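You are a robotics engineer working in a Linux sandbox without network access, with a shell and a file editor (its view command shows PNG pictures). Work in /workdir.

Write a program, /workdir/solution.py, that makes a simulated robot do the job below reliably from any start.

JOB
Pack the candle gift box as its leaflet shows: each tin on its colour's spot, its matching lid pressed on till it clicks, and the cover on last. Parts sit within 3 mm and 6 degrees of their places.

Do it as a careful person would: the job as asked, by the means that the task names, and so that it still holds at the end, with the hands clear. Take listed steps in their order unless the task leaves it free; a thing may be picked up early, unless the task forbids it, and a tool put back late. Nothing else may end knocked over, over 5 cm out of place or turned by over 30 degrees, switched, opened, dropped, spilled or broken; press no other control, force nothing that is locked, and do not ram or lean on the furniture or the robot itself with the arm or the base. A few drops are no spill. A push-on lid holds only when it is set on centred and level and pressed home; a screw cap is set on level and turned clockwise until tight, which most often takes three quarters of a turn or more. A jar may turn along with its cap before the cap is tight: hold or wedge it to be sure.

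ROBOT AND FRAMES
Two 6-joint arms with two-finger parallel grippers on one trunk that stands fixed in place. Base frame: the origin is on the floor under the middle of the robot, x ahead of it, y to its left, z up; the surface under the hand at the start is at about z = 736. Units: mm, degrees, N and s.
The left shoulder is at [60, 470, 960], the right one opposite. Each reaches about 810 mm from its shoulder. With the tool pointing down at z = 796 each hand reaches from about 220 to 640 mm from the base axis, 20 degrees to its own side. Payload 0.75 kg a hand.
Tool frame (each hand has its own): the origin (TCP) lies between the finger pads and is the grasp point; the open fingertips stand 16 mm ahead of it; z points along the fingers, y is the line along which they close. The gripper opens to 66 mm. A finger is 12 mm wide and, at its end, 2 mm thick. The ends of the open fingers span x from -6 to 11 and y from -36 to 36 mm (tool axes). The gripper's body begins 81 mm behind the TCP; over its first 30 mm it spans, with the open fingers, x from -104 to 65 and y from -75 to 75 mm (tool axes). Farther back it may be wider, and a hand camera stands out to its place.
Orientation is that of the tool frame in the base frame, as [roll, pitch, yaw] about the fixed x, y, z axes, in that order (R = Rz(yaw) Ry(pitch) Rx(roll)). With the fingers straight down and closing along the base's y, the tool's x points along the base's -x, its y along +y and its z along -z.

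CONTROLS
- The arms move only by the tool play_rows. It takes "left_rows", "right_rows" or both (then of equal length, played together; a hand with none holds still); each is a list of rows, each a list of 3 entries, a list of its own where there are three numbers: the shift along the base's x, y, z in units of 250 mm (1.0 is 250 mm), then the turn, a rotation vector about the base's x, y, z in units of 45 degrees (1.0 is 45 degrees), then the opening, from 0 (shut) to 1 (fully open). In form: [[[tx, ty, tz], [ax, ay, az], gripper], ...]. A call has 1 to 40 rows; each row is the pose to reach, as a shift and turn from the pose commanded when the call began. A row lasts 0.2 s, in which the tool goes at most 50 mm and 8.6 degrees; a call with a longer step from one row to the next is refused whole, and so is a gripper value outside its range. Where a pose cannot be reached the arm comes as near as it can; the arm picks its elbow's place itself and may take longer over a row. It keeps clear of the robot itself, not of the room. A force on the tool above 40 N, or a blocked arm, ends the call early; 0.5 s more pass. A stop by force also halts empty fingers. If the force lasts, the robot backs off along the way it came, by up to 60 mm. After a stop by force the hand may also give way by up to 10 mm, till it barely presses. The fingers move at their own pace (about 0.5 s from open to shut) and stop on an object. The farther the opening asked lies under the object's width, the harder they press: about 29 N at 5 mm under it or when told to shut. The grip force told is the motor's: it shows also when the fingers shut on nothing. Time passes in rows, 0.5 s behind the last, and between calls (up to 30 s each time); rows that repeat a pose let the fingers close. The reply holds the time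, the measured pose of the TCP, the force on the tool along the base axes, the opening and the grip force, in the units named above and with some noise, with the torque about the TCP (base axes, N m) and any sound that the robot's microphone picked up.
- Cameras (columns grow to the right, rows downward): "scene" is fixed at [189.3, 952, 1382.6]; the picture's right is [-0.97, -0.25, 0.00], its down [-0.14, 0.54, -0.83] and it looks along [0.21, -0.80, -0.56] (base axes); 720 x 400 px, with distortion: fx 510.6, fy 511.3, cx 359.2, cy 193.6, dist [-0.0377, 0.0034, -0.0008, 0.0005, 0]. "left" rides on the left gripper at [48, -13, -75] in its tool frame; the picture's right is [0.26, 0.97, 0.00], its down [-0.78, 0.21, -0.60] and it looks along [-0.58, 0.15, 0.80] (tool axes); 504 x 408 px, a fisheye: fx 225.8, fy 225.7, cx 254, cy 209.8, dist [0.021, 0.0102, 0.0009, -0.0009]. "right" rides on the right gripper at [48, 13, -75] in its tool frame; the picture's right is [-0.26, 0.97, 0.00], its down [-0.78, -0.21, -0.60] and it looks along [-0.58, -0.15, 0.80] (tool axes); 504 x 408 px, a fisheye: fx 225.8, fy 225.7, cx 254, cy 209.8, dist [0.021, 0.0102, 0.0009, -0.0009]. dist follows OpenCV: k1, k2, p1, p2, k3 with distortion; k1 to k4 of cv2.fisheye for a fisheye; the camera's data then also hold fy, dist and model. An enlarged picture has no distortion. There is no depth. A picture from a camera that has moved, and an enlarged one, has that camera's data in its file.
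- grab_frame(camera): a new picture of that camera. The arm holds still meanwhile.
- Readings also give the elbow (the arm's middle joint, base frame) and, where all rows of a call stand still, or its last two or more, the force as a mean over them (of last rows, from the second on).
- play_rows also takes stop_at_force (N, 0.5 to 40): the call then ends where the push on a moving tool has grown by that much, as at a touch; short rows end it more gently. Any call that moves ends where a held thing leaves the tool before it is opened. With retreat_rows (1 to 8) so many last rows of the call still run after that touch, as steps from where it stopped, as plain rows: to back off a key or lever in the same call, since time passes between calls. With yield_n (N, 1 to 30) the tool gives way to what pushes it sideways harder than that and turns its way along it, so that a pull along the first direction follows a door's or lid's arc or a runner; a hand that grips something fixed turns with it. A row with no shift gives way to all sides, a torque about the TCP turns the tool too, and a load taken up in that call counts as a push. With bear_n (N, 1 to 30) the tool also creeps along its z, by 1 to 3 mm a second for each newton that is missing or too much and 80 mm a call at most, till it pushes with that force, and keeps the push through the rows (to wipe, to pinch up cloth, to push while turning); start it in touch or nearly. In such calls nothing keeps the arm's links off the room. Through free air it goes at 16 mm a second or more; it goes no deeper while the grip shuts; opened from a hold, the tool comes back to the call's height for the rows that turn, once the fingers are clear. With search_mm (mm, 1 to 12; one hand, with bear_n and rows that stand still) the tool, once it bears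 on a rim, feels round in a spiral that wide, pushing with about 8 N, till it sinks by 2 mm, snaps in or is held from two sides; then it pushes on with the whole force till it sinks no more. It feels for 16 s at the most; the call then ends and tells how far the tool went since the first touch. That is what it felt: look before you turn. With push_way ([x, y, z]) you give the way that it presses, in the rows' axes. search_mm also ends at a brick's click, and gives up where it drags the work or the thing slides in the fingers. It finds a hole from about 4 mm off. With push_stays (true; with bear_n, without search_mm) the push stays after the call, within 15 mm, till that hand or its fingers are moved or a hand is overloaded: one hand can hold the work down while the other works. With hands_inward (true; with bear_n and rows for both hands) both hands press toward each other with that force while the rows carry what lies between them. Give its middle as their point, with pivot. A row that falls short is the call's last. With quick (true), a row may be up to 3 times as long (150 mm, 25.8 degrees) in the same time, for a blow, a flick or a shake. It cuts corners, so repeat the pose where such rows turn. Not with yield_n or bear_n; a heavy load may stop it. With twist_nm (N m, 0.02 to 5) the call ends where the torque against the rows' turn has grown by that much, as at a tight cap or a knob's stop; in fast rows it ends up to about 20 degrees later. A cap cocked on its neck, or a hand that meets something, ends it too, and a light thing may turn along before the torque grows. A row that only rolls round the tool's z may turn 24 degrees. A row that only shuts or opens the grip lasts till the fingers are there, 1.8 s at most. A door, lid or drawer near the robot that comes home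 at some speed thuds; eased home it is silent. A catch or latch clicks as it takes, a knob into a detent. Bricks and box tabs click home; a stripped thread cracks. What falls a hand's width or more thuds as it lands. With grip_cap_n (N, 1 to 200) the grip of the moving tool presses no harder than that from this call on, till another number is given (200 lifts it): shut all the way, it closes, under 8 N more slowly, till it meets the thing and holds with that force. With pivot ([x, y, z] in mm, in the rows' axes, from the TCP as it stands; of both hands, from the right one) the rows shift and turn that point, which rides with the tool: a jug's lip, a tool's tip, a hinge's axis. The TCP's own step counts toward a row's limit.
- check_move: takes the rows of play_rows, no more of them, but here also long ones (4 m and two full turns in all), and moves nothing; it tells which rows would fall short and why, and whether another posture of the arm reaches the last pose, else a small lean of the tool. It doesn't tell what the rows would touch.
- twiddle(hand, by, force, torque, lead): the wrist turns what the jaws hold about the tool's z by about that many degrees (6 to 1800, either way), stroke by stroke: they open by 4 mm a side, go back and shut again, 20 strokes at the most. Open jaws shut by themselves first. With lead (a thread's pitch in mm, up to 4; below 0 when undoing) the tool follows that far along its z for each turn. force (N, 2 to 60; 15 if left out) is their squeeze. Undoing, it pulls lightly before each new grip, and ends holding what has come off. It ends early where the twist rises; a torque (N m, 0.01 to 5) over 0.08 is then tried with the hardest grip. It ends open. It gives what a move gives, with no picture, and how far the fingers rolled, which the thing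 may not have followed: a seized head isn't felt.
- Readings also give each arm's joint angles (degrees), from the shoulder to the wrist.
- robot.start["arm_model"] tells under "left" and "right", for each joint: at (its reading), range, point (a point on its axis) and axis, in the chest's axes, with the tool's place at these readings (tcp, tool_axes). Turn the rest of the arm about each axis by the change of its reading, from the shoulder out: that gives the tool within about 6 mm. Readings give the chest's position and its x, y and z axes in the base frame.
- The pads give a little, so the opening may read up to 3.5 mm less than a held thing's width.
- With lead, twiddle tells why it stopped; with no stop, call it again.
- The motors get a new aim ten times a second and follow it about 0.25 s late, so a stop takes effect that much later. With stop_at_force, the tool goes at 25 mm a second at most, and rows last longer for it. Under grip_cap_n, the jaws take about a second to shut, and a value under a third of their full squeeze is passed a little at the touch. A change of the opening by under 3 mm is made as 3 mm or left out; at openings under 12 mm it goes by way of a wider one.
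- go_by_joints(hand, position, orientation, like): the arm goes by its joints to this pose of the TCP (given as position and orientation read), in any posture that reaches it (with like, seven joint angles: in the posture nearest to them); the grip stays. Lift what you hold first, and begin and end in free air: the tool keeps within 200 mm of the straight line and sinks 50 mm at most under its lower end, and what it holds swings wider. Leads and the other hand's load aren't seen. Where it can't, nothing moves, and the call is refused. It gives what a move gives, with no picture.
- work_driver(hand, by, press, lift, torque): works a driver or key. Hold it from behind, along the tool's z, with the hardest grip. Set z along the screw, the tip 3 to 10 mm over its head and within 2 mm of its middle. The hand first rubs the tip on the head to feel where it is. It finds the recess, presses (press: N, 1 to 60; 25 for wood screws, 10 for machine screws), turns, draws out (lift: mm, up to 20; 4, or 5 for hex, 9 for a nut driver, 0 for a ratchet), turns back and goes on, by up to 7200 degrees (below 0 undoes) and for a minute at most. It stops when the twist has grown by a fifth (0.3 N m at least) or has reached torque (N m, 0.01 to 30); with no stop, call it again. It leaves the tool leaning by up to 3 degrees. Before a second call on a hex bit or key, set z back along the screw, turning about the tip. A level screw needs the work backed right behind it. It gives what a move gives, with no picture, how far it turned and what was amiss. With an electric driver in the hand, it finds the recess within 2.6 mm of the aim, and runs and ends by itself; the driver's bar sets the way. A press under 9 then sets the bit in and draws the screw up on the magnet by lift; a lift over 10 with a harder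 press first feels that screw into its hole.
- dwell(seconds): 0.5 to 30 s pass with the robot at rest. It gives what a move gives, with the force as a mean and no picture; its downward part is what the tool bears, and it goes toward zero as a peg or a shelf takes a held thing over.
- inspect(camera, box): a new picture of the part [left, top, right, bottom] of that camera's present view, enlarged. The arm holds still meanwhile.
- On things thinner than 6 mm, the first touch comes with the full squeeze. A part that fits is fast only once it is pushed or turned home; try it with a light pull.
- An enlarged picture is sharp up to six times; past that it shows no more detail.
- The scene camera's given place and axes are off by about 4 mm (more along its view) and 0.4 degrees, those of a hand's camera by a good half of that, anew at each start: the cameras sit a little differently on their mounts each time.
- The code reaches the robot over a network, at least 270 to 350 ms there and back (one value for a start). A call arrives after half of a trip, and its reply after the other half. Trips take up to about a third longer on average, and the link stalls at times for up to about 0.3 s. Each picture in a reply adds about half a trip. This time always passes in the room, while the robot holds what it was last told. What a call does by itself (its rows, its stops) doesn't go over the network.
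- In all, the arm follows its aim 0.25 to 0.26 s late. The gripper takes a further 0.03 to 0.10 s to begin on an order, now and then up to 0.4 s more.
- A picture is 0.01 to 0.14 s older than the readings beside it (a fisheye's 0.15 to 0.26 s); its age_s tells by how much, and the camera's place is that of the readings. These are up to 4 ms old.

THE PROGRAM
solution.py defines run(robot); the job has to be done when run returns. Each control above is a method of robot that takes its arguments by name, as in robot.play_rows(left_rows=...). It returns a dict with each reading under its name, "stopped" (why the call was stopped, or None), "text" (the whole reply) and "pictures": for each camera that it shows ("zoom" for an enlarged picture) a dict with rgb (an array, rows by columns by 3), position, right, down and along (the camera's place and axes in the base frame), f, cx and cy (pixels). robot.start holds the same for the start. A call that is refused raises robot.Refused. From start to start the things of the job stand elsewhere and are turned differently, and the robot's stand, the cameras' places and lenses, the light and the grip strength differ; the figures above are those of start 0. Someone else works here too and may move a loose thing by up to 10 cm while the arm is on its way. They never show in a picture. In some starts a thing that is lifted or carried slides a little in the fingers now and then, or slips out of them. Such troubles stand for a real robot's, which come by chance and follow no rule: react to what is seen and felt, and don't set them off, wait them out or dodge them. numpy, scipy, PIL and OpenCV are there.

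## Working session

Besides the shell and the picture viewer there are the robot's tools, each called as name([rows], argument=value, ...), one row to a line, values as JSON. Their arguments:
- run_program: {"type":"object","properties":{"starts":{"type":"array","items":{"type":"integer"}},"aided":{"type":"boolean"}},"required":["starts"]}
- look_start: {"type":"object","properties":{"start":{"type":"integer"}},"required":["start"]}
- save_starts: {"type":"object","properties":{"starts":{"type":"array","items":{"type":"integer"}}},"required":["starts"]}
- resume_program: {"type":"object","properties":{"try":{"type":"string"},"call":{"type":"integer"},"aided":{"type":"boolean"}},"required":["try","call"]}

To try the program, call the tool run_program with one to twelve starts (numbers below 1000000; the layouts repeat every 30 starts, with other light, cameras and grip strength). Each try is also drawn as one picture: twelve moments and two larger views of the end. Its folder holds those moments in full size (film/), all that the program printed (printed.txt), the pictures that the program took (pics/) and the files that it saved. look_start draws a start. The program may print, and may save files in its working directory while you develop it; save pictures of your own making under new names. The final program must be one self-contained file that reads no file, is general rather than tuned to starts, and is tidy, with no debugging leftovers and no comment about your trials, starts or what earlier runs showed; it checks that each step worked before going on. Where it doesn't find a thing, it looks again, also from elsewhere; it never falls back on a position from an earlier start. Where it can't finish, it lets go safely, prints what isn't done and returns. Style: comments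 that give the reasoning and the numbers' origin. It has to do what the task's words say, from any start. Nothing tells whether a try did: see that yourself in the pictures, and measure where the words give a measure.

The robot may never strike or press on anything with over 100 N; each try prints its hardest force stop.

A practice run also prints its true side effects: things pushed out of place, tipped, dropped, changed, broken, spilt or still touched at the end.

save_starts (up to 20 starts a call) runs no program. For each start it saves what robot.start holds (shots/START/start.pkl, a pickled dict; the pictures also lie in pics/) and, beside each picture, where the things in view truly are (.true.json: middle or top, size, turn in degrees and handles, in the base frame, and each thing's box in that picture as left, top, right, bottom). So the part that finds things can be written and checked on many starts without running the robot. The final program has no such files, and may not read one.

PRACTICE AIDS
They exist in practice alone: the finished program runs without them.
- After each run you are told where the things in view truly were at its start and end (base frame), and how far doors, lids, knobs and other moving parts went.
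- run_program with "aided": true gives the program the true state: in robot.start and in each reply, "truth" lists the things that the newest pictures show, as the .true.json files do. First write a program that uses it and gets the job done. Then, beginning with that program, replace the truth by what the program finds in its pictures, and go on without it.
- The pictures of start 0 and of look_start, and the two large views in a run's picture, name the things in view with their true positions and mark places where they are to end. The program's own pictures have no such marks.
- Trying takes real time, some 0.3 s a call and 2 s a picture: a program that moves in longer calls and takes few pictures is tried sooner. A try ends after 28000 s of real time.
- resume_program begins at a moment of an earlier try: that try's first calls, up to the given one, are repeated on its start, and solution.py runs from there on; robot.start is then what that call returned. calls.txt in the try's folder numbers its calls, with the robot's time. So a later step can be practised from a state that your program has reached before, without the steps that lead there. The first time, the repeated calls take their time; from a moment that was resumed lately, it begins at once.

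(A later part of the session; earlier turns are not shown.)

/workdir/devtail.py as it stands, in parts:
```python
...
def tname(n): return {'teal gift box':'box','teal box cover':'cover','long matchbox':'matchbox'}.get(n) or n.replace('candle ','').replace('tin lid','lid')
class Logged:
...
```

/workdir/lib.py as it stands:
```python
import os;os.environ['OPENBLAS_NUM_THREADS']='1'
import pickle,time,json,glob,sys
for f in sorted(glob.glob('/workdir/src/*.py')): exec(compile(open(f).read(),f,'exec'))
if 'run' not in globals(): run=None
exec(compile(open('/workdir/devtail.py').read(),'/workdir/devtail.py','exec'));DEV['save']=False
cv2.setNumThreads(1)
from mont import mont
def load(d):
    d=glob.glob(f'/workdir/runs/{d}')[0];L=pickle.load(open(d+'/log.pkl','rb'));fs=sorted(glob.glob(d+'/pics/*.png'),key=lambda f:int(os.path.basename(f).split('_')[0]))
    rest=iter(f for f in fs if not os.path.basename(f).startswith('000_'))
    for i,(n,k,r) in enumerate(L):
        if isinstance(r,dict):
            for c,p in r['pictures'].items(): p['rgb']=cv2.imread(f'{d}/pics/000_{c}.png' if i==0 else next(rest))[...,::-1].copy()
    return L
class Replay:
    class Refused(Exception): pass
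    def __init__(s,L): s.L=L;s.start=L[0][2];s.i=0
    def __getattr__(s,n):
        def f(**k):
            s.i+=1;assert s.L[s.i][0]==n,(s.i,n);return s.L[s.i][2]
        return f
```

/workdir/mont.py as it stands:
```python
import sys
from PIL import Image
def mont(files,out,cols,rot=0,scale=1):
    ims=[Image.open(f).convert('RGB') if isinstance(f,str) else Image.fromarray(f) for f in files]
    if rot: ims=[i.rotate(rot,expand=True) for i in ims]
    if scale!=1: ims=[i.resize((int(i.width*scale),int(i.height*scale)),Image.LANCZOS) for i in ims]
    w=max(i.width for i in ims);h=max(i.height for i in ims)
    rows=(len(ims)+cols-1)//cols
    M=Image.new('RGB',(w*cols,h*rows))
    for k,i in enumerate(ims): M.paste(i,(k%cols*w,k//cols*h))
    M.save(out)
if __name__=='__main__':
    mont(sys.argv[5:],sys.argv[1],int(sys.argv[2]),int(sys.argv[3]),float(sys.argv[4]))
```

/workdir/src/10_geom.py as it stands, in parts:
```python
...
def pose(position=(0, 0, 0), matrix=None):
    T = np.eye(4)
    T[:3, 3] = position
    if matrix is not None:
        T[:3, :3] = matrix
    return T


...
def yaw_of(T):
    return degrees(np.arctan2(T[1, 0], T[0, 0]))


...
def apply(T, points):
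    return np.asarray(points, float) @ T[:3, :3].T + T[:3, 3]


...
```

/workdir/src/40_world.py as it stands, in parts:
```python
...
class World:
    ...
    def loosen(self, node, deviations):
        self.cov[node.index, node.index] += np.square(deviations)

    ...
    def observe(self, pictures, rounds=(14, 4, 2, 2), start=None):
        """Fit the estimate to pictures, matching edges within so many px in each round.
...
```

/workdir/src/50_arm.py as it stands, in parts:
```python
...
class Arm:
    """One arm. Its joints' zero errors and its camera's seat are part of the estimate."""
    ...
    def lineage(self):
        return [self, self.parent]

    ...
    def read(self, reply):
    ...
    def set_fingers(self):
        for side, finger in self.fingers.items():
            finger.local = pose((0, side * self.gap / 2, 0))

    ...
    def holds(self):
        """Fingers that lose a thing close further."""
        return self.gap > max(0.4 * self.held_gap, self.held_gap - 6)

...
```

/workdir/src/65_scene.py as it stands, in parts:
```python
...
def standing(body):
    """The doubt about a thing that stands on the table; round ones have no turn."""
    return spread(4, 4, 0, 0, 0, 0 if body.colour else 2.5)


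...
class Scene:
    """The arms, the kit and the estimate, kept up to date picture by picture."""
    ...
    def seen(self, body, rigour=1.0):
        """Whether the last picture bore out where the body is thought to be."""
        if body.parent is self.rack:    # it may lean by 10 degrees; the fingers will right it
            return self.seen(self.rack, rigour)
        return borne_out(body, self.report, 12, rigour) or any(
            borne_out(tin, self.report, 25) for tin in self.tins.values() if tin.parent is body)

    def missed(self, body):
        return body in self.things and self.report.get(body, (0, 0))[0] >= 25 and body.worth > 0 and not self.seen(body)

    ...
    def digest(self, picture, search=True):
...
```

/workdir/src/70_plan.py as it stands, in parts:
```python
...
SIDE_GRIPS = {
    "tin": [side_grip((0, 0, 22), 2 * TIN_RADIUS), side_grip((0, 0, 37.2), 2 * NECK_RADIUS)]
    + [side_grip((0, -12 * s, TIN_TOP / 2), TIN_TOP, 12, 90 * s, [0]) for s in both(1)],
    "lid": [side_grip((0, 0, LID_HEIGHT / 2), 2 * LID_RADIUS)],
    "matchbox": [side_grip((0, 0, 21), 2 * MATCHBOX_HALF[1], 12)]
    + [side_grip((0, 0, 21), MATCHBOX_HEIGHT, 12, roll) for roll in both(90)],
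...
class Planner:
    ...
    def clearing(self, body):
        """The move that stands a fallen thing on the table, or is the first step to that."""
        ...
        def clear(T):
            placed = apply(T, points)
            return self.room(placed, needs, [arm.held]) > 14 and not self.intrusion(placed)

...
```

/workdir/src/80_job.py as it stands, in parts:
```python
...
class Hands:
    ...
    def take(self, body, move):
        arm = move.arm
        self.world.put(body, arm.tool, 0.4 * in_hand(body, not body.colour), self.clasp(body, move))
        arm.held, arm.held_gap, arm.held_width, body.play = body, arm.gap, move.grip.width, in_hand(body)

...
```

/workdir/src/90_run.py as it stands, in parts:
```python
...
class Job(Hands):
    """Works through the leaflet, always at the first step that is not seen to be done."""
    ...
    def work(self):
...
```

```bash
cd /workdir && sed -n 140,420p src/80_job.py; sed -n 175,400p src/50_arm.py
```

```text
                    self.travel(watcher, goal)
                return watcher
        return None

    # -- taking

    def clasp(self, body, move):
        """Close the fingers on a thing as planned; gives its pose in the hand."""
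        scene, (_, arm, grip, held, _) = self.scene, move
        tool = self.planner.stance(arm, body, held, body.pose, grip.gap)[1]
        if tool is None:
            raise Trouble(f"the {body.name} cannot be taken as planned")
        on_body = inv(body.pose) @ tool
        clear = min(apply(body.pose, body.corners)[:, 2].max() - apply(tool, PAD)[2], 20) + 9
        # The fingers come down on either side of the thing, also if it is tilted.
        way = unit(UP - tool[2, 1] * tool[:3, 1])

        def goal(height):
            return pose(way * height) @ body.pose @ on_body @ inv(arm.tool.local)

        def look():
            scene.look(arm)
            # A thing that has fallen over may show nothing but bare metal, which tells nothing.
            there = scene.seen(body, SHADED) or tilt_of(body.pose) > UPRIGHT and not scene.missed(body)
            if not there or norm((body.pose @ on_body - tool)[:3, 3]) > 10:
                body.astray = not scene.seen(body)
                raise Trouble(f"the {body.name} is not where it was")

        self.make_way(arm, tool[:3, 3])
        arm.opening = 1.0
        self.travel(arm, goal(clear + 25))
        look()
        arm.opening = grip.gap / FULL_GAP
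        arm.go(goal(clear), step=12, learn=0.8)
        look()
        arm.settle(goal(clear), 2.0)
        arm.go(goal(0), step=6)
        arm.settle(goal(0), 1.3)
        arm.grip(0, grip_cap_n=grip.force)
        note('gripped', body.name, arm.gap, tw(twist_to(arm.pose, goal(0))), arm.force)  # DEV
        # The pads give, so the gap reads up to 3.5 mm less than the width.
        if not max(0.6, grip.width - 3.5) < arm.gap < grip.width + 1.5:
            body.upset = body.parent is scene.table and body.kind in GRIPS
            raise Trouble(f"the fingers did not close well on the {body.name}")
        local = inv(arm.tool.pose) @ body.pose @ on_body @ held
        local[1, 3] -= apply(local, grip.point)[1]
        return local

    def take(self, body, move):
        arm = move.arm
        self.world.put(body, arm.tool, 0.4 * in_hand(body, not body.colour), self.clasp(body, move))
        arm.held, arm.held_gap, arm.held_width, body.play = body, arm.gap, move.grip.width, in_hand(body)

    def slide(self, body, move):
        """Draw a thing over the table to a seat near by."""
        arm = move.arm
        self.clasp(body, move)
        body.astray = True
        arm.go(raised(move.seat.pose @ inv(body.pose) @ arm.pose, 0.5), step=5, learn=0)
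        self.world.put(body, self.scene.table, standing(body), move.seat.local)
        arm.grip(move.grip.gap)
        arm.go(raised(arm.pose, 40), step=10, learn=0)
        arm.grip(FULL_GAP)
        self.scene.look(arm)

    # -- setting down

    def set_down(self, arm, seat, carry=True):
        """Bring the held thing to a seat, let it in, let go, and see that it sits there."""
        scene, body = self.scene, arm.held
        gap = arm.held_width + LET_GO
        tool = self.planner.stance(arm, body, body.local, seat.pose, gap, MARGINS + NO_MARGIN)[1] if carry else arm.pose
        if tool is None:
            raise Trouble(f"the {body.name} cannot be put there as it is held")
        local = seat.local @ flat(0, 0, 0, yaw_of(inv(seat.pose) @ tool @ body.local))
        if not body.colour:
            local = local @ flat(0, 0, 0, -wrap(yaw_of(local) - yaw_of(seat.local), 180))
        holder = next((b for b in (scene.box, scene.rack) if b in seat.parent.lineage()), None)
        # The hand's own camera sees a divider edge on, and lids and the cover hide their seats from it.
        watched = holder is not None and body.kind not in ("tin", "candle")

        def goal(height):
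            return raised(seat.parent.pose @ local @ inv(arm.tool.local @ body.local), height)

        def look():
            pictures, seen = [], holder is None
            if watcher:
                corners = body.bounds.corners
                pictures.append(scene.peer(watcher, np.vstack([apply(body.pose, corners), apply(seat.pose, corners)])))
                note('  peer', scene.report.get(body), scene.report.get(holder), 'off', tw(twist_to(np.eye(4), inv(seat.parent.pose @ local) @ body.pose)))  # DEV
                seen = scene.seen(holder, SHADED)
            pictures.append(scene.look(arm))
            note('  own', scene.report.get(body), scene.report.get(seat.parent), 'off', tw(twist_to(np.eye(4), inv(seat.parent.pose @ local) @ body.pose)), 'slid', arm.held and tw(twist_to(first, body.local)), arm.gap, arm.force)  # DEV
            if arm.held and not (seen or scene.seen(holder, SHADED)) and (watcher or scene.missed(holder)):
                holder.astray = True
                raise Trouble(f"the {holder.name} is not where it was")
            return pictures

        def follow():
            self.world.loosen(body, 0.3 * in_hand(body, watcher))
            look()

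        first = body.local  # DEV
        if carry:
            arm.go(raised(arm.pose, 25), step=10, learn=0.8)
        watcher = self.post_watcher(arm, seat) if watched else None
        if carry:
            if not watcher:
                self.make_way(arm, seat.pose[:3, 3])
            self.travel(arm, goal(seat.mouth + 22))
            if watched:     # this hand may only now have left the best place to watch from
                watcher = self.post_watcher(arm, seat)
            self.world.loosen(body, in_hand(body, watcher))
            look()
            arm.go(goal(seat.mouth + 6), step=8, learn=0.8)
        follow()
        self.let_in(arm, seat, goal, follow)
        if seat.middle:
            self.true_up(arm, seat, follow)

        arm.held = None
        on_table = seat.parent is scene.table
        off = apply(inv(seat.parent.pose) @ body.pose, body.middle) - apply(local, body.middle)
        shift = flat(*off[:2]) if on_table or seat.middle else np.eye(4)
        play = seat.play if not on_table else standing(body) if tilt_of(local) < 1 else anyhow(body)
        self.world.put(body, seat.parent, play, shift @ local)
        arm.grip(gap, grip_cap_n=200)
        arm.go(raised(arm.pose, 28 if tilt_of(local) < 1 else 45), step=10, learn=0)
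        arm.grip(FULL_GAP)
        if seat.parent is scene.box:
            scene.packed(body)
        pictures = look()
        found = scene.gauge(body, pictures[::-1] if body.kind == "divider" else pictures)
        note('placed', body.name, np.array(seat.error(body, body.pose)))  # DEV
        if on_table:    # unless it stands on its foot, it may have toppled or rolled
            body.upset = found is None or tilt_of(local) > 1
        elif found is None or not seat.takes(body, body.parent.pose @ found):
            self.unseat(body, found)
            raise Trouble(f"the {body.name} does not sit right")

    def put_by(self, arm):
        """The last resort: lower a held thing onto whatever is under it, and let go."""
        height = np.inf
        while arm.pose[2, 3] < height - 1.5:
            height = arm.pose[2, 3]
            arm.go(raised(arm.pose, -7), step=7, learn=0)
        self.unseat(arm.held)
        arm.held = None
        arm.grip(arm.held_width + LET_GO + 4, grip_cap_n=200)
        arm.back_off(50)

    def unseat(self, body, local=None):
        """Give up what is assumed about a thing, so that it is looked at afresh."""
        T = body.parent.pose @ (body.local if local is None else local)
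        self.world.put(body, self.scene.table, anyhow(body), inv(self.scene.table.pose) @ T)
        body.astray = body.upset = True

    def let_in(self, arm, seat, goal, follow):
        """Line the held thing up and lower it in stages; where it catches, lift and try again.

        The arm yields 1 mm to 1.4 N, so a stage of 9 mm presses with 13 N at most.
        """
        body, on_table = arm.held, seat.parent is self.scene.table
        for attempt in range(8 if body.kind == "divider" else 4):
            arm.settle(goal(seat.mouth + 2), seat.within, 6)
            for height in [*np.arange(seat.mouth - 9, 4, -9), 0.7 if seat.middle else -1.5]:
                arm.go(goal(height), step=20, learn=0)
                short = arm.pose[2, 3] - goal(height)[2, 3]
                note('  down', float(height), 'short', float(short), arm.force)  # DEV
                if short > 7 or short > 4 and arm.force[2] > 4.5:
                    break
            else:
                if arm.pose[2, 3] - goal(0)[2, 3] > 2:
                    arm.push(apply(arm.pose, PAD), -4 * UP)
                    note('  shove', arm.pose[2, 3] - goal(0)[2, 3], arm.force)  # DEV
            for holder in (self.scene.box, self.scene.rack):
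                if holder in seat.parent.lineage():
                    self.world.loosen(holder, 0.4 * standing(holder))
            follow()
            _, height, turn = seat.error(body, body.pose)
            # On the bare table, what stops a thing early can only be its own lowest corner.
            if height < seat.proud + 6 * attempt * on_table and (on_table or turn < 5):
                return
            note('BLOCKED')  # DEV
            arm.go(goal(seat.mouth + 7), step=8, learn=0)
            follow()
        raise Trouble(f"the {body.name} does not go in")

    def true_up(self, arm, seat, follow):
        """Shift a thing that is in, and still held, to the middle of its compartment."""
        body, box = arm.held, self.scene.box
        for _ in range(4):
            offset = (apply(box.pose, (*seat.middle, 0)) - apply(body.pose, body.middle))[:2]
            note('  true', offset)  # DEV
            if norm(offset) < 1.1:
                return
            arm.edge(flat(*offset, 0.5 - seat.error(body, body.pose)[1]) @ arm.pose, 0.9)
            if body.kind == "lid":      # it takes its tin along
                seat.parent.local = flat(*(inv(box.pose) @ body.pose)[:2, 3], BOX_FLOOR)
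            follow()

    def press(self, arm, lid):
        """Press on a lid's middle with the shut fingertips, harder and harder till it clicks."""
        axes, top = arm.pose[:3, :3], apply(lid.pose, UP * LID_HEIGHT)

        def goal(height):
            return pose(top + UP * height, axes) @ pose(-FINGERTIP)

        arm.grip(0)
        arm.go(goal(8), step=8, learn=0.8)
        arm.settle(goal(3), 1.5)
        # Push fits take up to about 25 N, and the robot stops at 40 N.
        for force in (7, 12, 18, 24, 29, 34):
            if not arm.clicked:
                arm.push(top, arm.force * (0.3, 0.3, 1) - UP * force)
                note('PUSH', force, arm.force, tw(twist_to(goal(0), arm.pose)))  # DEV
        arm.go(goal(22), step=10, learn=0)
        arm.grip(FULL_GAP)

        h = self.hand
        T = pose(reply[h + "_position"],
                 Rotation.from_euler("xyz", reply[h + "_orientation"], degrees=True).as_matrix())
        self.q = radians(reply[h + "_joint angles"])[JOINTS]
        self.refine(T)
        self.gap = reply[h + "_finger_gap"]
        self.force = np.array(reply[h + "_ft_force"], float)

    def refine(self, T):
        """Angles are told to 0.1 degrees, a millimetre at the tool; a pose tells them finer."""
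        q = self.solve(T, self.q)
        if q is not None:
            self.q = q

    def set_fingers(self):
        for side, finger in self.fingers.items():
            finger.local = pose((0, side * self.gap / 2, 0))

    def aim(self, q):
        """The pose to command so that the joints come to rest at q."""
        up = (1 + self.side) / 2
        extra = self.sag(q) + FRICTION * self.side + (1 - up) * self.trim[0] + up * self.trim[1]
        return self.chain(q + extra)[0]

    def send(self, aims, **options):
        """Play commanded poses, split up as the limits of rows and calls demand."""
        steps, last = [], self.command
        for aim in aims:
            twist = twist_to(last, aim)
            n = int(max(norm(twist[:3]) / 48, degrees(norm(twist[3:])) / 8.4)) + 1
            steps += [twisted(last, twist * (i + 1) / n) for i in range(n)]
            last = aim
        for first in range(0, len(steps), 40):
            part = steps[first:first + 40]
            twists = [twist_to(self.command, T) for T in part]
            rows = [[(t[:3] / 250).tolist(), (degrees(t[3:]) / 45).tolist(), float(self.opening)]
                    for t in twists]
            try:
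                reply = self.robot.play_rows(**{self.hand + "_rows": rows}, **options)
            except self.robot.Refused as refusal:
                raise Trouble(f"a move was refused: {refusal}") from None
            self.read(reply)
            self.set_fingers()
            self.command = part[-1]
            self.clicked |= any(sound in str(reply.get("heard")) for sound in ("snap", "click"))
            if reply["stopped"]:
                # The robot now takes the measured pose for the commanded one.
                self.command, self.stopped = self.chain(self.q)[0], True
                raise Trouble(reply["stopped"].split(";")[0])
            if self.held and not self.holds():
                raise Trouble(f"the {self.held.name} has slipped out")
        return reply

    def holds(self):
        """Fingers that lose a thing close further."""
        return self.gap > max(0.4 * self.held_gap, self.held_gap - 6)

    def back_off(self, height):
        """Rise from a stop into free air, and tell from the joints what is commanded."""
        q = self.q
        self.send([raised(self.command, height * u) for u in (0.25, 0.5, 0.75, 1, 1, 1)])
        self.side = np.clip((self.q - q) / radians(0.3), -1, 1)
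        self.command, self.stopped = self.aim(self.q), False

    def follow(self, path, rest=2, learn=0.5):
        """Go through joint angles, aiming past each joint's friction; learn from the miss."""
        aims, last = [], self.q
        for q in path:
            before = self.side
            self.side = np.clip(before + (q - last) / radians(0.08), -1, 1)
            if not aims and np.abs((self.side - before) * FRICTION).max() > radians(0.3):
                aims.append(self.aim(last))     # take up the slack, so that all start together
            aims.append(self.aim(q))
            last = q
        start = self.q
        self.send(aims + aims[-1:] * rest)
        moved = (np.abs(self.side) == 1) & (np.ptp([start, *path], axis=0) > radians(0.25))
        miss = np.clip(last - self.q, -radians(1), radians(1)) * moved
        # A joint that never stirred lacked aim toward its goal, whichever way it was led last.
        side = np.where(np.abs(self.q - start) < radians(0.04), np.sign(miss), self.side)
        same = np.array([side < 0, side > 0])
        self.trim = np.clip(self.trim + learn * miss * np.where(same, 1, 0.4), -0.08, 0.08)

    def line(self, start, goal, step):
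        """Poses from start to goal, easing in and out. The wrist goes straight, so it
        stays in reach; the tool's height changes evenly."""
        turn = sum(self.swivels(goal)) - sum(self.swivels(start))
        lean = rotvec(rot(-UP * radians(turn)) @ goal[:3, :3] @ start[:3, :3].T)
        length = max(norm(goal[:3, 3] - start[:3, 3]), 6 * np.hypot(turn, degrees(norm(lean))))
        n = int(1.3 * length / step) + 1
        poses = []
        for u in np.arange(1, n + 1) / n:
            u -= 0.3 * np.sin(2 * np.pi * u) / (2 * np.pi)
            R = rot(UP * radians(turn) * u) @ rot(lean * u) @ start[:3, :3]
            place = (1 - u) * wrist_of(start) + u * wrist_of(goal) + WRIST_LENGTH * R[:, 2]
            place[2] = (1 - u) * start[2, 3] + u * goal[2, 3]
            poses.append(pose(place, R))
        return poses

    def across(self, start, goal):
        """Goals that lead from one pose to another: straight, if that stays well in reach,
        or else along the arc on which all joints turn evenly, which flips none of them."""
        line = self.line(start, goal, 25)
        if all(map(self.reaches, [start] + line)):
            return [goal]
        first, last = self.angles_for(start), self.angles_for(goal)
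        if first is None or last is None or min(first[4], last[4]) < radians(4):
            return []
        steps = max(len(line), int(degrees(np.abs(last - first).max()) / 8))
        return [self.true_pose(q) for q in np.linspace(first, last, steps + 1)[1:-1]] + [goal]

    def unwind(self, goal):
        """Rise, and go by the joints to a pose in free air, into the usual posture."""
        self.back_off(70)
        q = self.angles_for(goal)
        aim = self.aim(q)
        try:
            self.read(self.robot.go_by_joints(
                hand=self.hand, position=aim[:3, 3].tolist(), like=np.insert(degrees(q), 2, 0).tolist(),
                orientation=Rotation.from_matrix(aim[:3, :3]).as_euler("xyz", degrees=True).tolist()))
        except self.robot.Refused as refusal:
            raise Trouble(f"a move was refused: {refusal}") from None
        self.command = self.aim(self.q)
        self.back_off(20)

    def go(self, *goals, step=40.0, rest=2, learn=0.5):
        """Move the tool through true poses, step mm a row at most."""
        path, q, start = [], self.q, self.pose
        for goal in goals:
            for T in self.line(start, goal, step):
                q = self.angles_for(T, q)
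                if q is None:
                    raise Trouble(f"the {self.hand} arm cannot reach {T[:3, 3].round()}")
                path.append(q)
            start = goal
        self.follow(path, rest, learn)

    def settle(self, goal, within, tries=3):
        """Come to rest on a pose in free air, every joint ready to go on downward.

        An approach from the same side repeats within a millimetre, so each one is
        trimmed by the miss of the one before. After so many tries less and less is asked.
        """
        q, above = self.angles_for(goal, self.q), self.angles_for(raised(goal, 5), self.q)
        if q is None or above is None:
            raise Trouble(f"the {self.hand} arm cannot reach {goal[:3, 3].round()}")
        down = q - above
        side = np.where(np.abs(down) > radians(0.04), np.sign(down), np.where(self.side < 0, -1, 1))
        for attempt in range(tries + 10):
            error, allowed = twist_to(self.pose, goal), within * 1.2 ** max(0, attempt - tries)
            note('  settle', attempt, tw(error))  # DEV
            if norm(error[:2]) < allowed and abs(error[2]) < 1.5 * allowed and norm(error[3:]) < allowed / 80:
                return
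            if self.force[2] > TOUCH and error[2] < -2:
                raise Trouble(f"something is in the {self.hand} hand's way")
            past = np.clip(side * (self.q - q), 0, radians(0.7))
            back = side * (np.maximum(np.abs(down), radians(0.25)) + past)
            self.follow([q - back, q - back, q - back / 2, q], learn=max(0.3, 1 / (attempt + 1.5)))

    def edge(self, goal, within, tries=6):
        """Creep the last millimetres to a pose where there is no room to take a run-up."""
        for _ in range(tries):
            self.go(goal, learn=0.4)
            error = twist_to(self.pose, goal)
            note('  edge', tw(error), self.force)  # DEV
            if norm(error[:2]) < within and error[2] > -2 * within:
                return

    def grip(self, gap, **options):
        """Set the fingers' gap (mm) with the arm at rest."""
        self.opening = float(np.clip(gap / FULL_GAP, 0, 1))
        return self.send([self.command] * 3, **options)

    def push(self, point, more):
        """Add a force at a point of the hand that is in touch, without slipping sideways."""
        torque = self.sensitivity(point[None], np.asarray(more, float)[None])[0]
        q = self.solve(self.command, self.q)
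        aims = [self.chain(q + torque / STIFFNESS * u)[0] for u in (0.33, 0.67, 1, 1, 1)]
        return self.send(aims)
```

```bash
cd /workdir && grep -E "^\[(35[3-9]|36[0-9]|37[0-9]|38[0-4]) " runs/058_start128/notes.txt | grep -E " look |TEXT" | cut -c1-260; cat > t1.py <<'E'
from lib import *
L=load('058_start128');T=[]
for i in range(355,392):
    n,k,r=L[i]
    if isinstance(r,dict) and r['pictures']:
        tr={tname(t['name']):t for t in r.get('truth') or []}
        print(i,list(r['pictures']),[(x,tr[x]['centre'],tr[x]['yaw'],tr[x]['tilt']) for x in('box','purple tin') if x in tr])
        if i in(360,364,366,368,376,380): T.append(list(r['pictures'].values())[0]['rgb'][...,::-1])
    elif 366<i<377: print(i,r['left_position'],r['left_ft_force'],r['left_finger_gap'])
cv2.imwrite('tmp/m.png',np.vstack([np.hstack(T[:3]),np.hstack(T[3:6])]))
E
python t1.py
```

```text
[358 730s]  look left 2.1s jump [-0. 0.5 0.7 -0. -0. -0.1] err [0.5 2.2] spread 1.6 dz -0.4 missed [('purple tin', 93, 0.13)]
[360 741s]  look left 1.9s jump [ 0.4 0. 0.1 -0. -0. 0. ] err [0.4 2. ] spread 1.6 dz -0.4 missed [('purple tin', 91, 0.04)]
[362 748s]  look left 1.1s jump [-0.8 0.4 -0.5 0. -0.1 0. ] err [0.4 2.3] spread 1.2 dz -0.4 missed [('purple tin', 102, 0.0)]
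[364 752s]  look left 1.2s jump [ 0.3 0.4 0.1 0. 0. -0. ] err [0.5 2.1] spread 1.5 dz -0.4 missed [('purple tin', 88, 0.0)]
[366 781s]  look left 0.2s jump [ 0.6 -0.1 0.1 -0.1 0. 0. ] err [0.1 1.9] spread 1.4 dz -0.4 missed []
[368 784s]  look left 0.3s jump [ 0. -0.1 -0.1 0.1 0. 0. ] err [0. 1.9] spread 1.3 dz -0.3 missed []
[376 804s]  look left 3.4s jump [-0.6 0.8 -0.3 -0. -0. -0. ] err [0.4 3.1] spread 11.2 dz -0.3 missed [('orange tin', 34, 0.04), ('pink tin', 39, 0.06), ('long divider', 47, 0.06), ('second short divider', 33, 0.16)]
[378 822s]  look left 2.7s jump [ 0.7 0.4 0.3 0.1 0. -0. ] err [-0.4 2.7] spread 11.8 dz -0.3 missed [('orange tin', 74, 0.0), ('yellow tin', 57, 0.07), ('pink tin', 60, 0.01), ('long divider', 92, 0.03), ('first short divider', 49, 0.02), ('second short divid
[380 830s]  look left 1.5s jump [-1.3 -0.1 0.1 -0. 0. 0. ] err [0.2 2.7] spread 11.4 dz -0.3 missed [('yellow tin', 44, 0.04), ('purple tin', 67, 0.42), ('long divider', 54, 0.07)]
[382 835s]  look left 0.9s jump [ 0.4 0.5 -0.1 -0. -0. -0. ] err [0.4 2.7] spread 11.2 dz -0.3 missed [('orange tin', 35, 0.04), ('long divider', 47, 0.05)]
[384 867s]  look left 1.9s jump [-0.2 -0.2 -0.2 0.1 -0. 0. ] err [0.5 2.4] spread 11.1 dz -0.3 missed [('orange tin', 67, 0.0), ('yellow tin', 59, 0.03), ('long divider', 62, 0.01), ('first short divider', 36, 0.22)]
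358 ['left'] [('box', [441.0, 208.0, 752.0], -83.0, 0), ('purple tin', [455.0, 281.0, 764.0], 96.0, 90)]
360 ['left'] [('box', [441.0, 208.0, 752.0], -83.0, 0), ('purple tin', [455.0, 281.0, 764.0], 96.0, 90)]
362 ['left'] [('box', [441.0, 208.0, 752.0], -83.0, 0), ('purple tin', [455.0, 281.0, 764.0], 96.0, 90)]
364 ['left'] [('box', [441.0, 208.0, 752.0], -83.0, 0), ('purple tin', [455.0, 281.0, 764.0], 96.0, 90)]
366 ['left'] [('box', [441.0, 208.0, 752.0], -83.0, 0), ('purple tin', [455.0, 281.0, 764.0], 96.0, 90)]
367 [458.2, 293.2, 803.8] [1.9, -0.3, 1.1] 66.0
368 ['left'] [('box', [441.0, 208.0, 752.0], -83.0, 0), ('purple tin', [455.0, 281.0, 764.0], 96.0, 90)]
369 [459.2, 288.3, 778.9] [-3.6, 1.6, 1.6] 66.0
370 [458.3, 287.4, 777.6] [-3.0, 3.0, 2.5] 66.0
371 [459.4, 287.2, 777.7] [-3.4, 2.7, 2.2] 66.0
372 [459.7, 284.3, 777.4] [-1.8, 1.1, 1.5] 57.5
373 [459.6, 282.8, 777.4] [-2.1, 1.0, -0.2] 66.0
374 [455.5, 283.4, 801.2] [-0.2, 1.1, -3.0] 66.0
375 [435.5, 289.0, 865.7] [0.5, -0.2, -1.6] 66.0
376 ['left'] [('box', [430.0, 201.0, 752.0], -92.0, 0), ('purple tin', [458.0, 273.0, 764.0], 97.0, 90)]
378 ['left'] [('box', [430.0, 201.0, 752.0], -92.0, 0), ('purple tin', [458.0, 273.0, 764.0], 97.0, 90)]
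380 ['left'] [('box', [430.0, 201.0, 752.0], -92.0, 0), ('purple tin', [458.0, 273.0, 764.0], 97.0, 90)]
382 ['left'] [('box', [430.0, 201.0, 752.0], -92.0, 0), ('purple tin', [458.0, 273.0, 764.0], 97.0, 90)]
384 ['left'] [('box', [430.0, 201.0, 752.0], -92.0, 0), ('purple tin', [458.0, 273.0, 764.0], 97.0, 90)]
386 ['left'] [('box', [430.0, 201.0, 752.0], -92.0, 0), ('purple tin', [458.0, 273.0, 764.0], 97.0, 90)]
388 ['left'] [('box', [430.0, 201.0, 752.0], -92.0, 0), ('purple tin', [458.0, 273.0, 764.0], 97.0, 90)]
390 ['left'] [('box', [430.0, 201.0, 752.0], -92.0, 0), ('purple tin', [458.0, 273.0, 764.0], 97.0, 90)]
```

View /workdir/tmp/m.png

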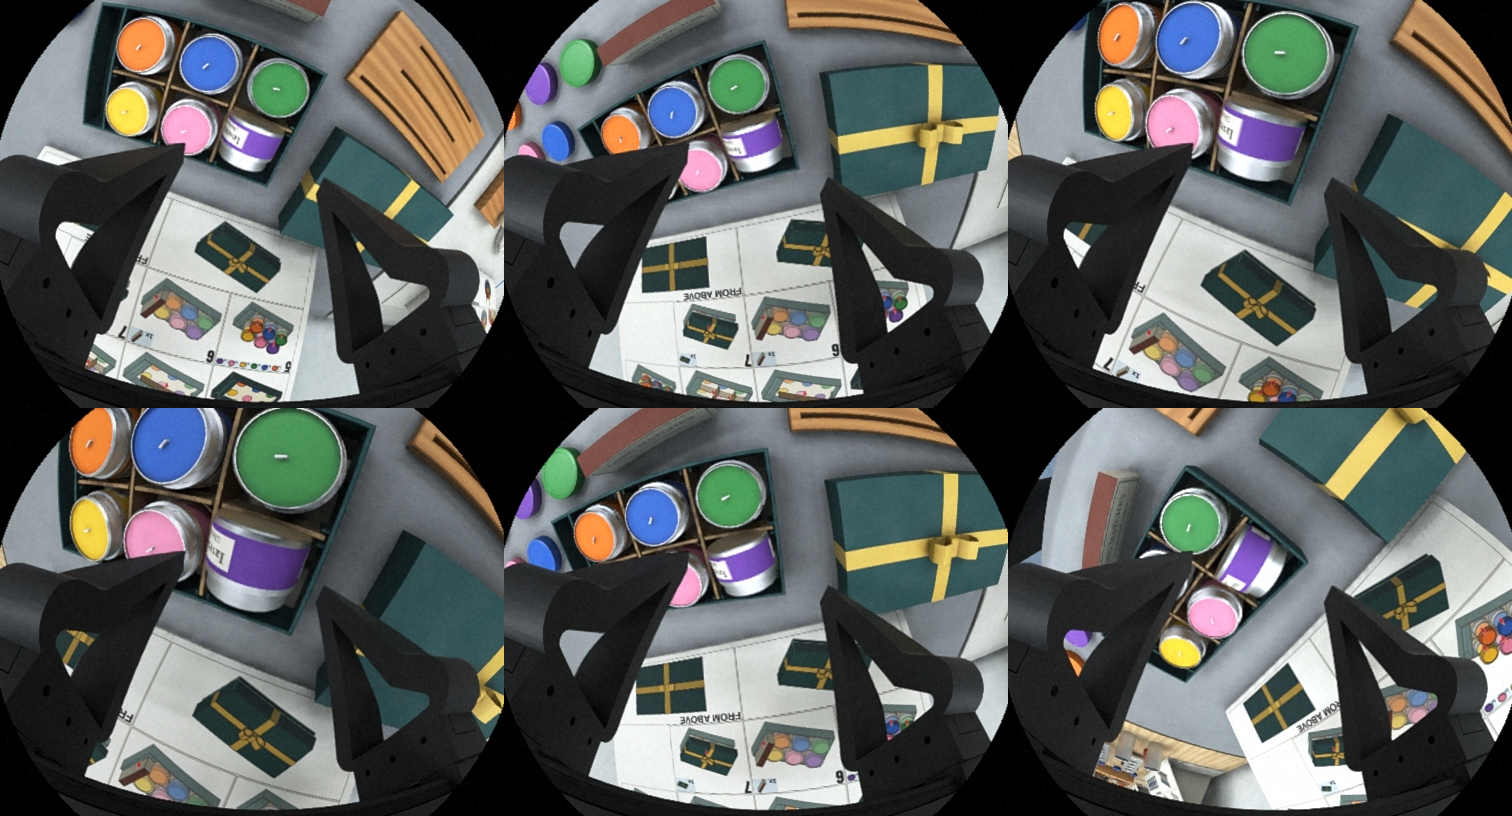

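```bash
cd /workdir; cat rr.py; cat > t2.py <<'E'
from lib import *
DEV['save']=True;L=load('058_start128');R=Replay(L);J=Job(Logged(R));S=J.scene
class Stop(BaseException): pass
g=Arm.grip
def dump(name):
    r=J.robot
    for o in (J,S,*J.arms.values()): o.robot=None
    pickle.dump(J,open(f'tmp/{name}.pkl','wb'))
    for o in (J,S,*J.arms.values()): o.robot=r
def grip(a,gap,**k):
    if R.i==371: dump('j371')
    return g(a,gap,**k)
Arm.grip=grip
lk=Scene.look
def look(s,a):
    if R.i==365: dump('j365')
    if R.i==375: dump('j375');raise Stop
    return lk(s,a)
Scene.look=look
try: J.work()
except Stop: pass
J=pickle.load(open('tmp/j371.pkl','rb'));S=J.scene;a=J.arms['left'];B=inv(S.box.pose);t=S.tins['purple']
print('tool',B@a.pose);print('tin',B@t.pose)
for s in(-1,1): print(apply(B@a.pose,[(x,s*33,z) for z in(15.7,8) for x in(0,9.6)]))
E
time python t2.py
```

```text
"""replay a run with its own solution.py up to the calls where seek_fallen is used with 3 pictures; pickle the cases"""
import os;os.environ['OPENBLAS_NUM_THREADS']='1'
import sys,pickle,glob,lib,numpy as np,multiprocessing as mp
def one(run):
    G={'__name__':'sol'};exec(open(f'runs/{run}/solution.py').read(),G);cases=[];f=G['Scene'].seek_fallen
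    def sf(S,body,pics):
        if len(pics)==3 and body.kind=='matchbox':
            W=S.world;cases.append(dict(call=len(G['LOG'])-1,truth=G['DEV']['truth']['matchbox'],cov=W.cov.copy(),
              nodes=[dict(offsets=n.offsets) if hasattr(n,'offsets') else dict(local=n.local,known=n.known,parent=n.parent and W.nodes.index(n.parent),kind=getattr(n,'kind',None)) for n in W.nodes],
              pics=[(p.arm.hand,{k:v for k,v in vars(p).items() if k not in('arm','postures')},{a.hand:q for a,q in p.postures.items()}) for p in pics]))
        return f(S,body,pics)
    G['Scene'].seek_fallen=sf;J=G['Job'](G['Logged'](lib.Replay(lib.load(run))));J.contents_in_order=lambda:1/0
    try: J.work()
    except Exception as e: print(run,len(G['LOG']),repr(e))
    pickle.dump(cases,open(f'tmp/cases_{run}.pkl','wb'));return run,[c['call'] for c in cases]
with mp.Pool(2) as P:
    for r in P.imap(one,sys.argv[1:]): print(*r)
Setback: stopped in row 8 (left hand): the held thing left the tool
Setback: stopped in row 10 (left hand): the held thing left the tool
Setback: the fingers did not close well on the purple tin
tool [[ -0.01  -0.97   0.26 -75.06]
 [ -1.     0.    -0.02  28.37]
 [  0.01  -0.26  -0.97  42.02]
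 [  0.     0.     0.     1.  ]]
tin [[  0.99  -0.1    0.01 -71.22]
 [ -0.01  -0.01   1.     1.76]
 [ -0.1   -0.99  -0.01  29.96]
 [  0.     0.     0.     1.  ]]
[[-39.12  28.05  35.4 ]
 [-39.18  18.45  35.54]
 [-41.11  28.17  42.83]
 [-41.17  18.57  42.98]]
[[-102.87   28.19   18.31]
 [-102.93   18.59   18.45]
 [-104.86   28.31   25.75]
 [-104.92   18.71   25.89]]
real	2m14.986s
user	2m14.336s
sys	0m0.612s
```

```bash
cd /workdir; cat exp_fall.py; cat > t3.py <<'E'
from lib import *
L=load('058_start128')
def rep(S): return {b.name:(n,round(float(s),2)) for b,(n,s) in S.report.items() if S.box in b.lineage()}
for call in (376,378,380,382,384):
  for mode in ('plain','loose','loose2'):
    J=pickle.load(open('tmp/j375.pkl','rb'));S=J.scene;a=J.arms['left'];a.read(L[call-1][2]);a.set_fingers()
    pic=S.take(a,L[call][2]['pictures']['left'])
    if mode!='plain': S.world.loosen(S.box,standing(S.box)*(1+(mode=='loose2')))
    S.report=S.world.observe([pic],(24,8,3,2) if mode=='loose2' else (14,4,2,2))
    print(call,mode,S.box.pose[:2,3],round(yaw_of(S.box.pose),1),S.seen(S.box),list(rep(S).values()))
print(list(rep(S)))
E
python t3.py
```

```text
STAGED={}
def bring(J,b,move,_bring=Job.bring):
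    """practice only: let things go on their way to the box"""
    rg=STAGED.setdefault('rg',np.random.default_rng(int(J.robot.start['left_position'][0]*10)));pick=STAGED.setdefault('c',COLOURS[rg.integers(6)])
    STAGED.get(b,[]).append((len(LOG),round(tilt_of(b.pose)),DEV['truth'].get(b.name,{}).get('tilt')))
    if b.name not in('matchbox','cover',pick+' tin') or b in STAGED or not move.arm or move.seat.parent is J.scene.table: return _bring(J,b,move)
    STAGED[b]=[];J.take(b,move);arm=move.arm;arm.go(raised(arm.pose,25),step=10);J.make_way(arm,J.scene.box.pose[:3,3])
    goal=raised(J.planner.stance(arm,b,b.local,move.seat.pose,move.grip.width+7,(1,.5,.1))[1],52)
    way=arm.line(raised(arm.pose,35),goal,30);k=int(len(way)*rg.uniform(.25,.8))
    for i in range(50):
        T=way[k] if b.kind=='cover' else raised(way[k],12)@pose(matrix=rot((radians(rg.choice([-1,1])*rg.uniform(25,40)),0,0)))
        if arm.reaches(T,5): break
    J.travel(arm,T);J.unseat(b);arm.held=None;arm.grip(66,grip_cap_n=200);arm.back_off(35);raise Trouble('staged')
Job.bring=bring
def finish(J,f=Job.finish):
    f(J);print({b.name:v for b,v in STAGED.items() if b not in('rg','c')})
Job.finish=finish
376 plain [440.73 209.36] -83.1 False [(283, 0.07), (36, 0.0), (60, 0.02), (87, 0.08), (44, 0.0), (41, 0.05), (22, 0.03), (45, 0.21)]
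376 loose [429.57 201.78] -91.4 True [(242, 0.5), (48, 0.69), (70, 0.89), (88, 1.0), (32, 0.91), (53, 0.7), (19, 0.58), (71, 0.68)]
376 loose2 [429.53 201.86] -91.4 True [(248, 0.51), (42, 0.67), (69, 0.86), (88, 1.0), (29, 0.97), (51, 0.69), (18, 0.61), (69, 0.68)]
378 plain [440.7  209.34] -83.1 False [(347, 0.05), (79, 0.01), (89, 0.0), (91, 0.05), (54, 0.0), (55, 0.01), (90, 0.02), (62, 0.05), (56, 0.14)]
378 loose [429.45 201.55] -91.5 True [(291, 0.52), (54, 0.8), (89, 0.87), (82, 1.0), (69, 0.07), (68, 0.97), (96, 0.76), (56, 0.71), (64, 0.8)]
378 loose2 [429.37 201.61] -91.5 True [(291, 0.53), (53, 0.79), (89, 0.88), (82, 1.0), (68, 0.06), (68, 0.97), (95, 0.77), (56, 0.71), (64, 0.78)]
380 plain [440.65 209.47] -83.1 False [(286, 0.11), (6, 0.0), (24, 0.02), (72, 0.33), (44, 0.01), (63, 0.01), (61, 0.07), (18, 0.0), (32, 0.19)]
380 loose [429.2  202.15] -91.7 True [(247, 0.67), (14, 0.45), (75, 1.0), (39, 0.27), (64, 0.94), (45, 0.8), (13, 0.31), (44, 0.64)]
380 loose2 [429.12 202.25] -91.7 True [(241, 0.66), (12, 0.37), (71, 1.0), (37, 0.28), (62, 0.94), (46, 0.78), (12, 0.42), (47, 0.64)]
382 plain [440.67 209.2 ] -83.1 False [(285, 0.07), (34, 0.04), (72, 0.01), (89, 0.15), (2, 0.0), (47, 0.02), (43, 0.09), (20, 0.0), (54, 0.19)]
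382 loose [429.54 201.84] -91.4 True [(255, 0.49), (48, 0.73), (74, 0.86), (87, 1.0), (35, 0.91), (56, 0.68), (22, 0.5), (73, 0.67)]
382 loose2 [429.5  201.89] -91.5 True [(256, 0.5), (46, 0.76), (77, 0.83), (90, 1.0), (36, 0.92), (55, 0.69), (20, 0.6), (72, 0.68)]
384 plain [440.73 209.42] -83.1 False [(397, 0.07), (79, 0.0), (78, 0.01), (76, 0.06), (63, 0.01), (54, 0.0), (72, 0.0), (46, 0.1), (43, 0.28)]
384 loose [429.63 201.98] -91.4 True [(389, 0.72), (75, 0.88), (74, 0.7), (75, 0.88), (58, 0.09), (57, 0.82), (68, 0.57), (56, 0.84), (40, 0.75)]
384 loose2 [429.52 202.09] -91.4 True [(386, 0.7), (79, 0.82), (79, 0.7), (73, 0.93), (58, 0.05), (54, 0.81), (68, 0.56), (54, 0.83), (42, 0.71)]
['box', 'orange tin', 'blue tin', 'green tin', 'yellow tin', 'pink tin', 'long divider', 'first short divider', 'second short divider']
```

```bash
cd /workdir && cat > t4.py <<'E'
from lib import *
L=load('058_start128')
for call in (376,378,380,382,384):
    J=pickle.load(open('tmp/j375.pkl','rb'));S=J.scene;a=J.arms['left'];a.read(L[call-1][2]);a.set_fingers()
    DEV['out'].clear();DEV['save']=True;S.digest(S.take(a,L[call][2]['pictures']['left']))
    print(call,S.box.pose[:2,3],round(yaw_of(S.box.pose),1),S.report[S.box],[o[8:110] for o in DEV['out'] if 'look' not in o],[b.name for b in S.things if S.missed(b)])
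J=pickle.load(open('tmp/j365.pkl','rb'));t=J.scene.tins['purple'];P=J.planner
print([(round(h.cost,1),h.arm.hand,h.grip.point,h.grip.gap) for h in P.holds(t,t.pose,SIDE_GRIPS['tin'])][:6])
t0=time.time();m=P.clearing(t);print(m.cost,m.grip and m.grip[:3],m.seat and m.seat.pose[:3,3],time.time()-t0)
E
python t4.py; grep -n "borne_out" src/*.py
```

```text
376 [440.53 208.72] -83.1 (257, 0.08560311284046693) ["REFIT 2 [('blue tin', (67, 0.01), (67, 0.83)), ('purple tin', (68, 0.04), (62, 0.56))]"] ['orange tin', 'pink tin', 'long divider', 'second short divider']
378 [429.43 201.65] -91.5 (306, 0.6111111111111112) ["REFIT 2 [('box', (347, 0.04), (293, 0.55))]", "REFIT 2 [('yellow tin', (76, 0.06), (72, 0.88)), ('purple tin', (64, 0.02), (68, 0.89))]"] []
380 [440.53 209.03] -83.1 (286, 0.08263572970638096) [] ['yellow tin', 'pink tin', 'purple tin', 'long divider', 'second short divider']
382 [440.52 208.67] -83.1 (257, 0.08560311284046693) ["REFIT 2 [('blue tin', (78, 0.01), (70, 0.85)), ('purple tin', (66, 0.04), (61, 0.61))]"] ['orange tin', 'pink tin', 'long divider', 'second short divider']
384 [440.6  208.66] -83.1 (361, 0.06925207756232687) ["REFIT 2 [('blue tin', (78, 0.01), (86, 0.77)), ('pink tin', (54, 0.00), (50, 0.82)), ('purple tin', (5"] ['orange tin', 'yellow tin', 'long divider', 'first short divider', 'second short divider']
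[(14.6, 'left', (0, 0, 37.2), 66.0), (14.6, 'left', (0, 0, 37.2), 66.0), (14.7, 'left', (0, 0, 22), 66.0)]
15.076540212509693 ((0, 0, 22), 52.0, 66.0) [270.29 168.77 760.63] 18.833120346069336
src/65_scene.py:25:def borne_out(body, report, points=12, rigour=1.0):
src/65_scene.py:82:        return borne_out(body, self.report, 12, rigour) or any(
src/65_scene.py:83:            borne_out(tin, self.report, 25) for tin in self.tins.values() if tin.parent is body)
src/65_scene.py:160:            helped = [b for b in group if borne_out(b, report) and report[b][1] > self.report[b][1] + 0.2]
src/65_scene.py:177:        return local if borne_out(body, report) else None
src/65_scene.py:198:            false = [b for b in fresh if not borne_out(b, report) or report[b][1] < old[b] + 0.1]
```

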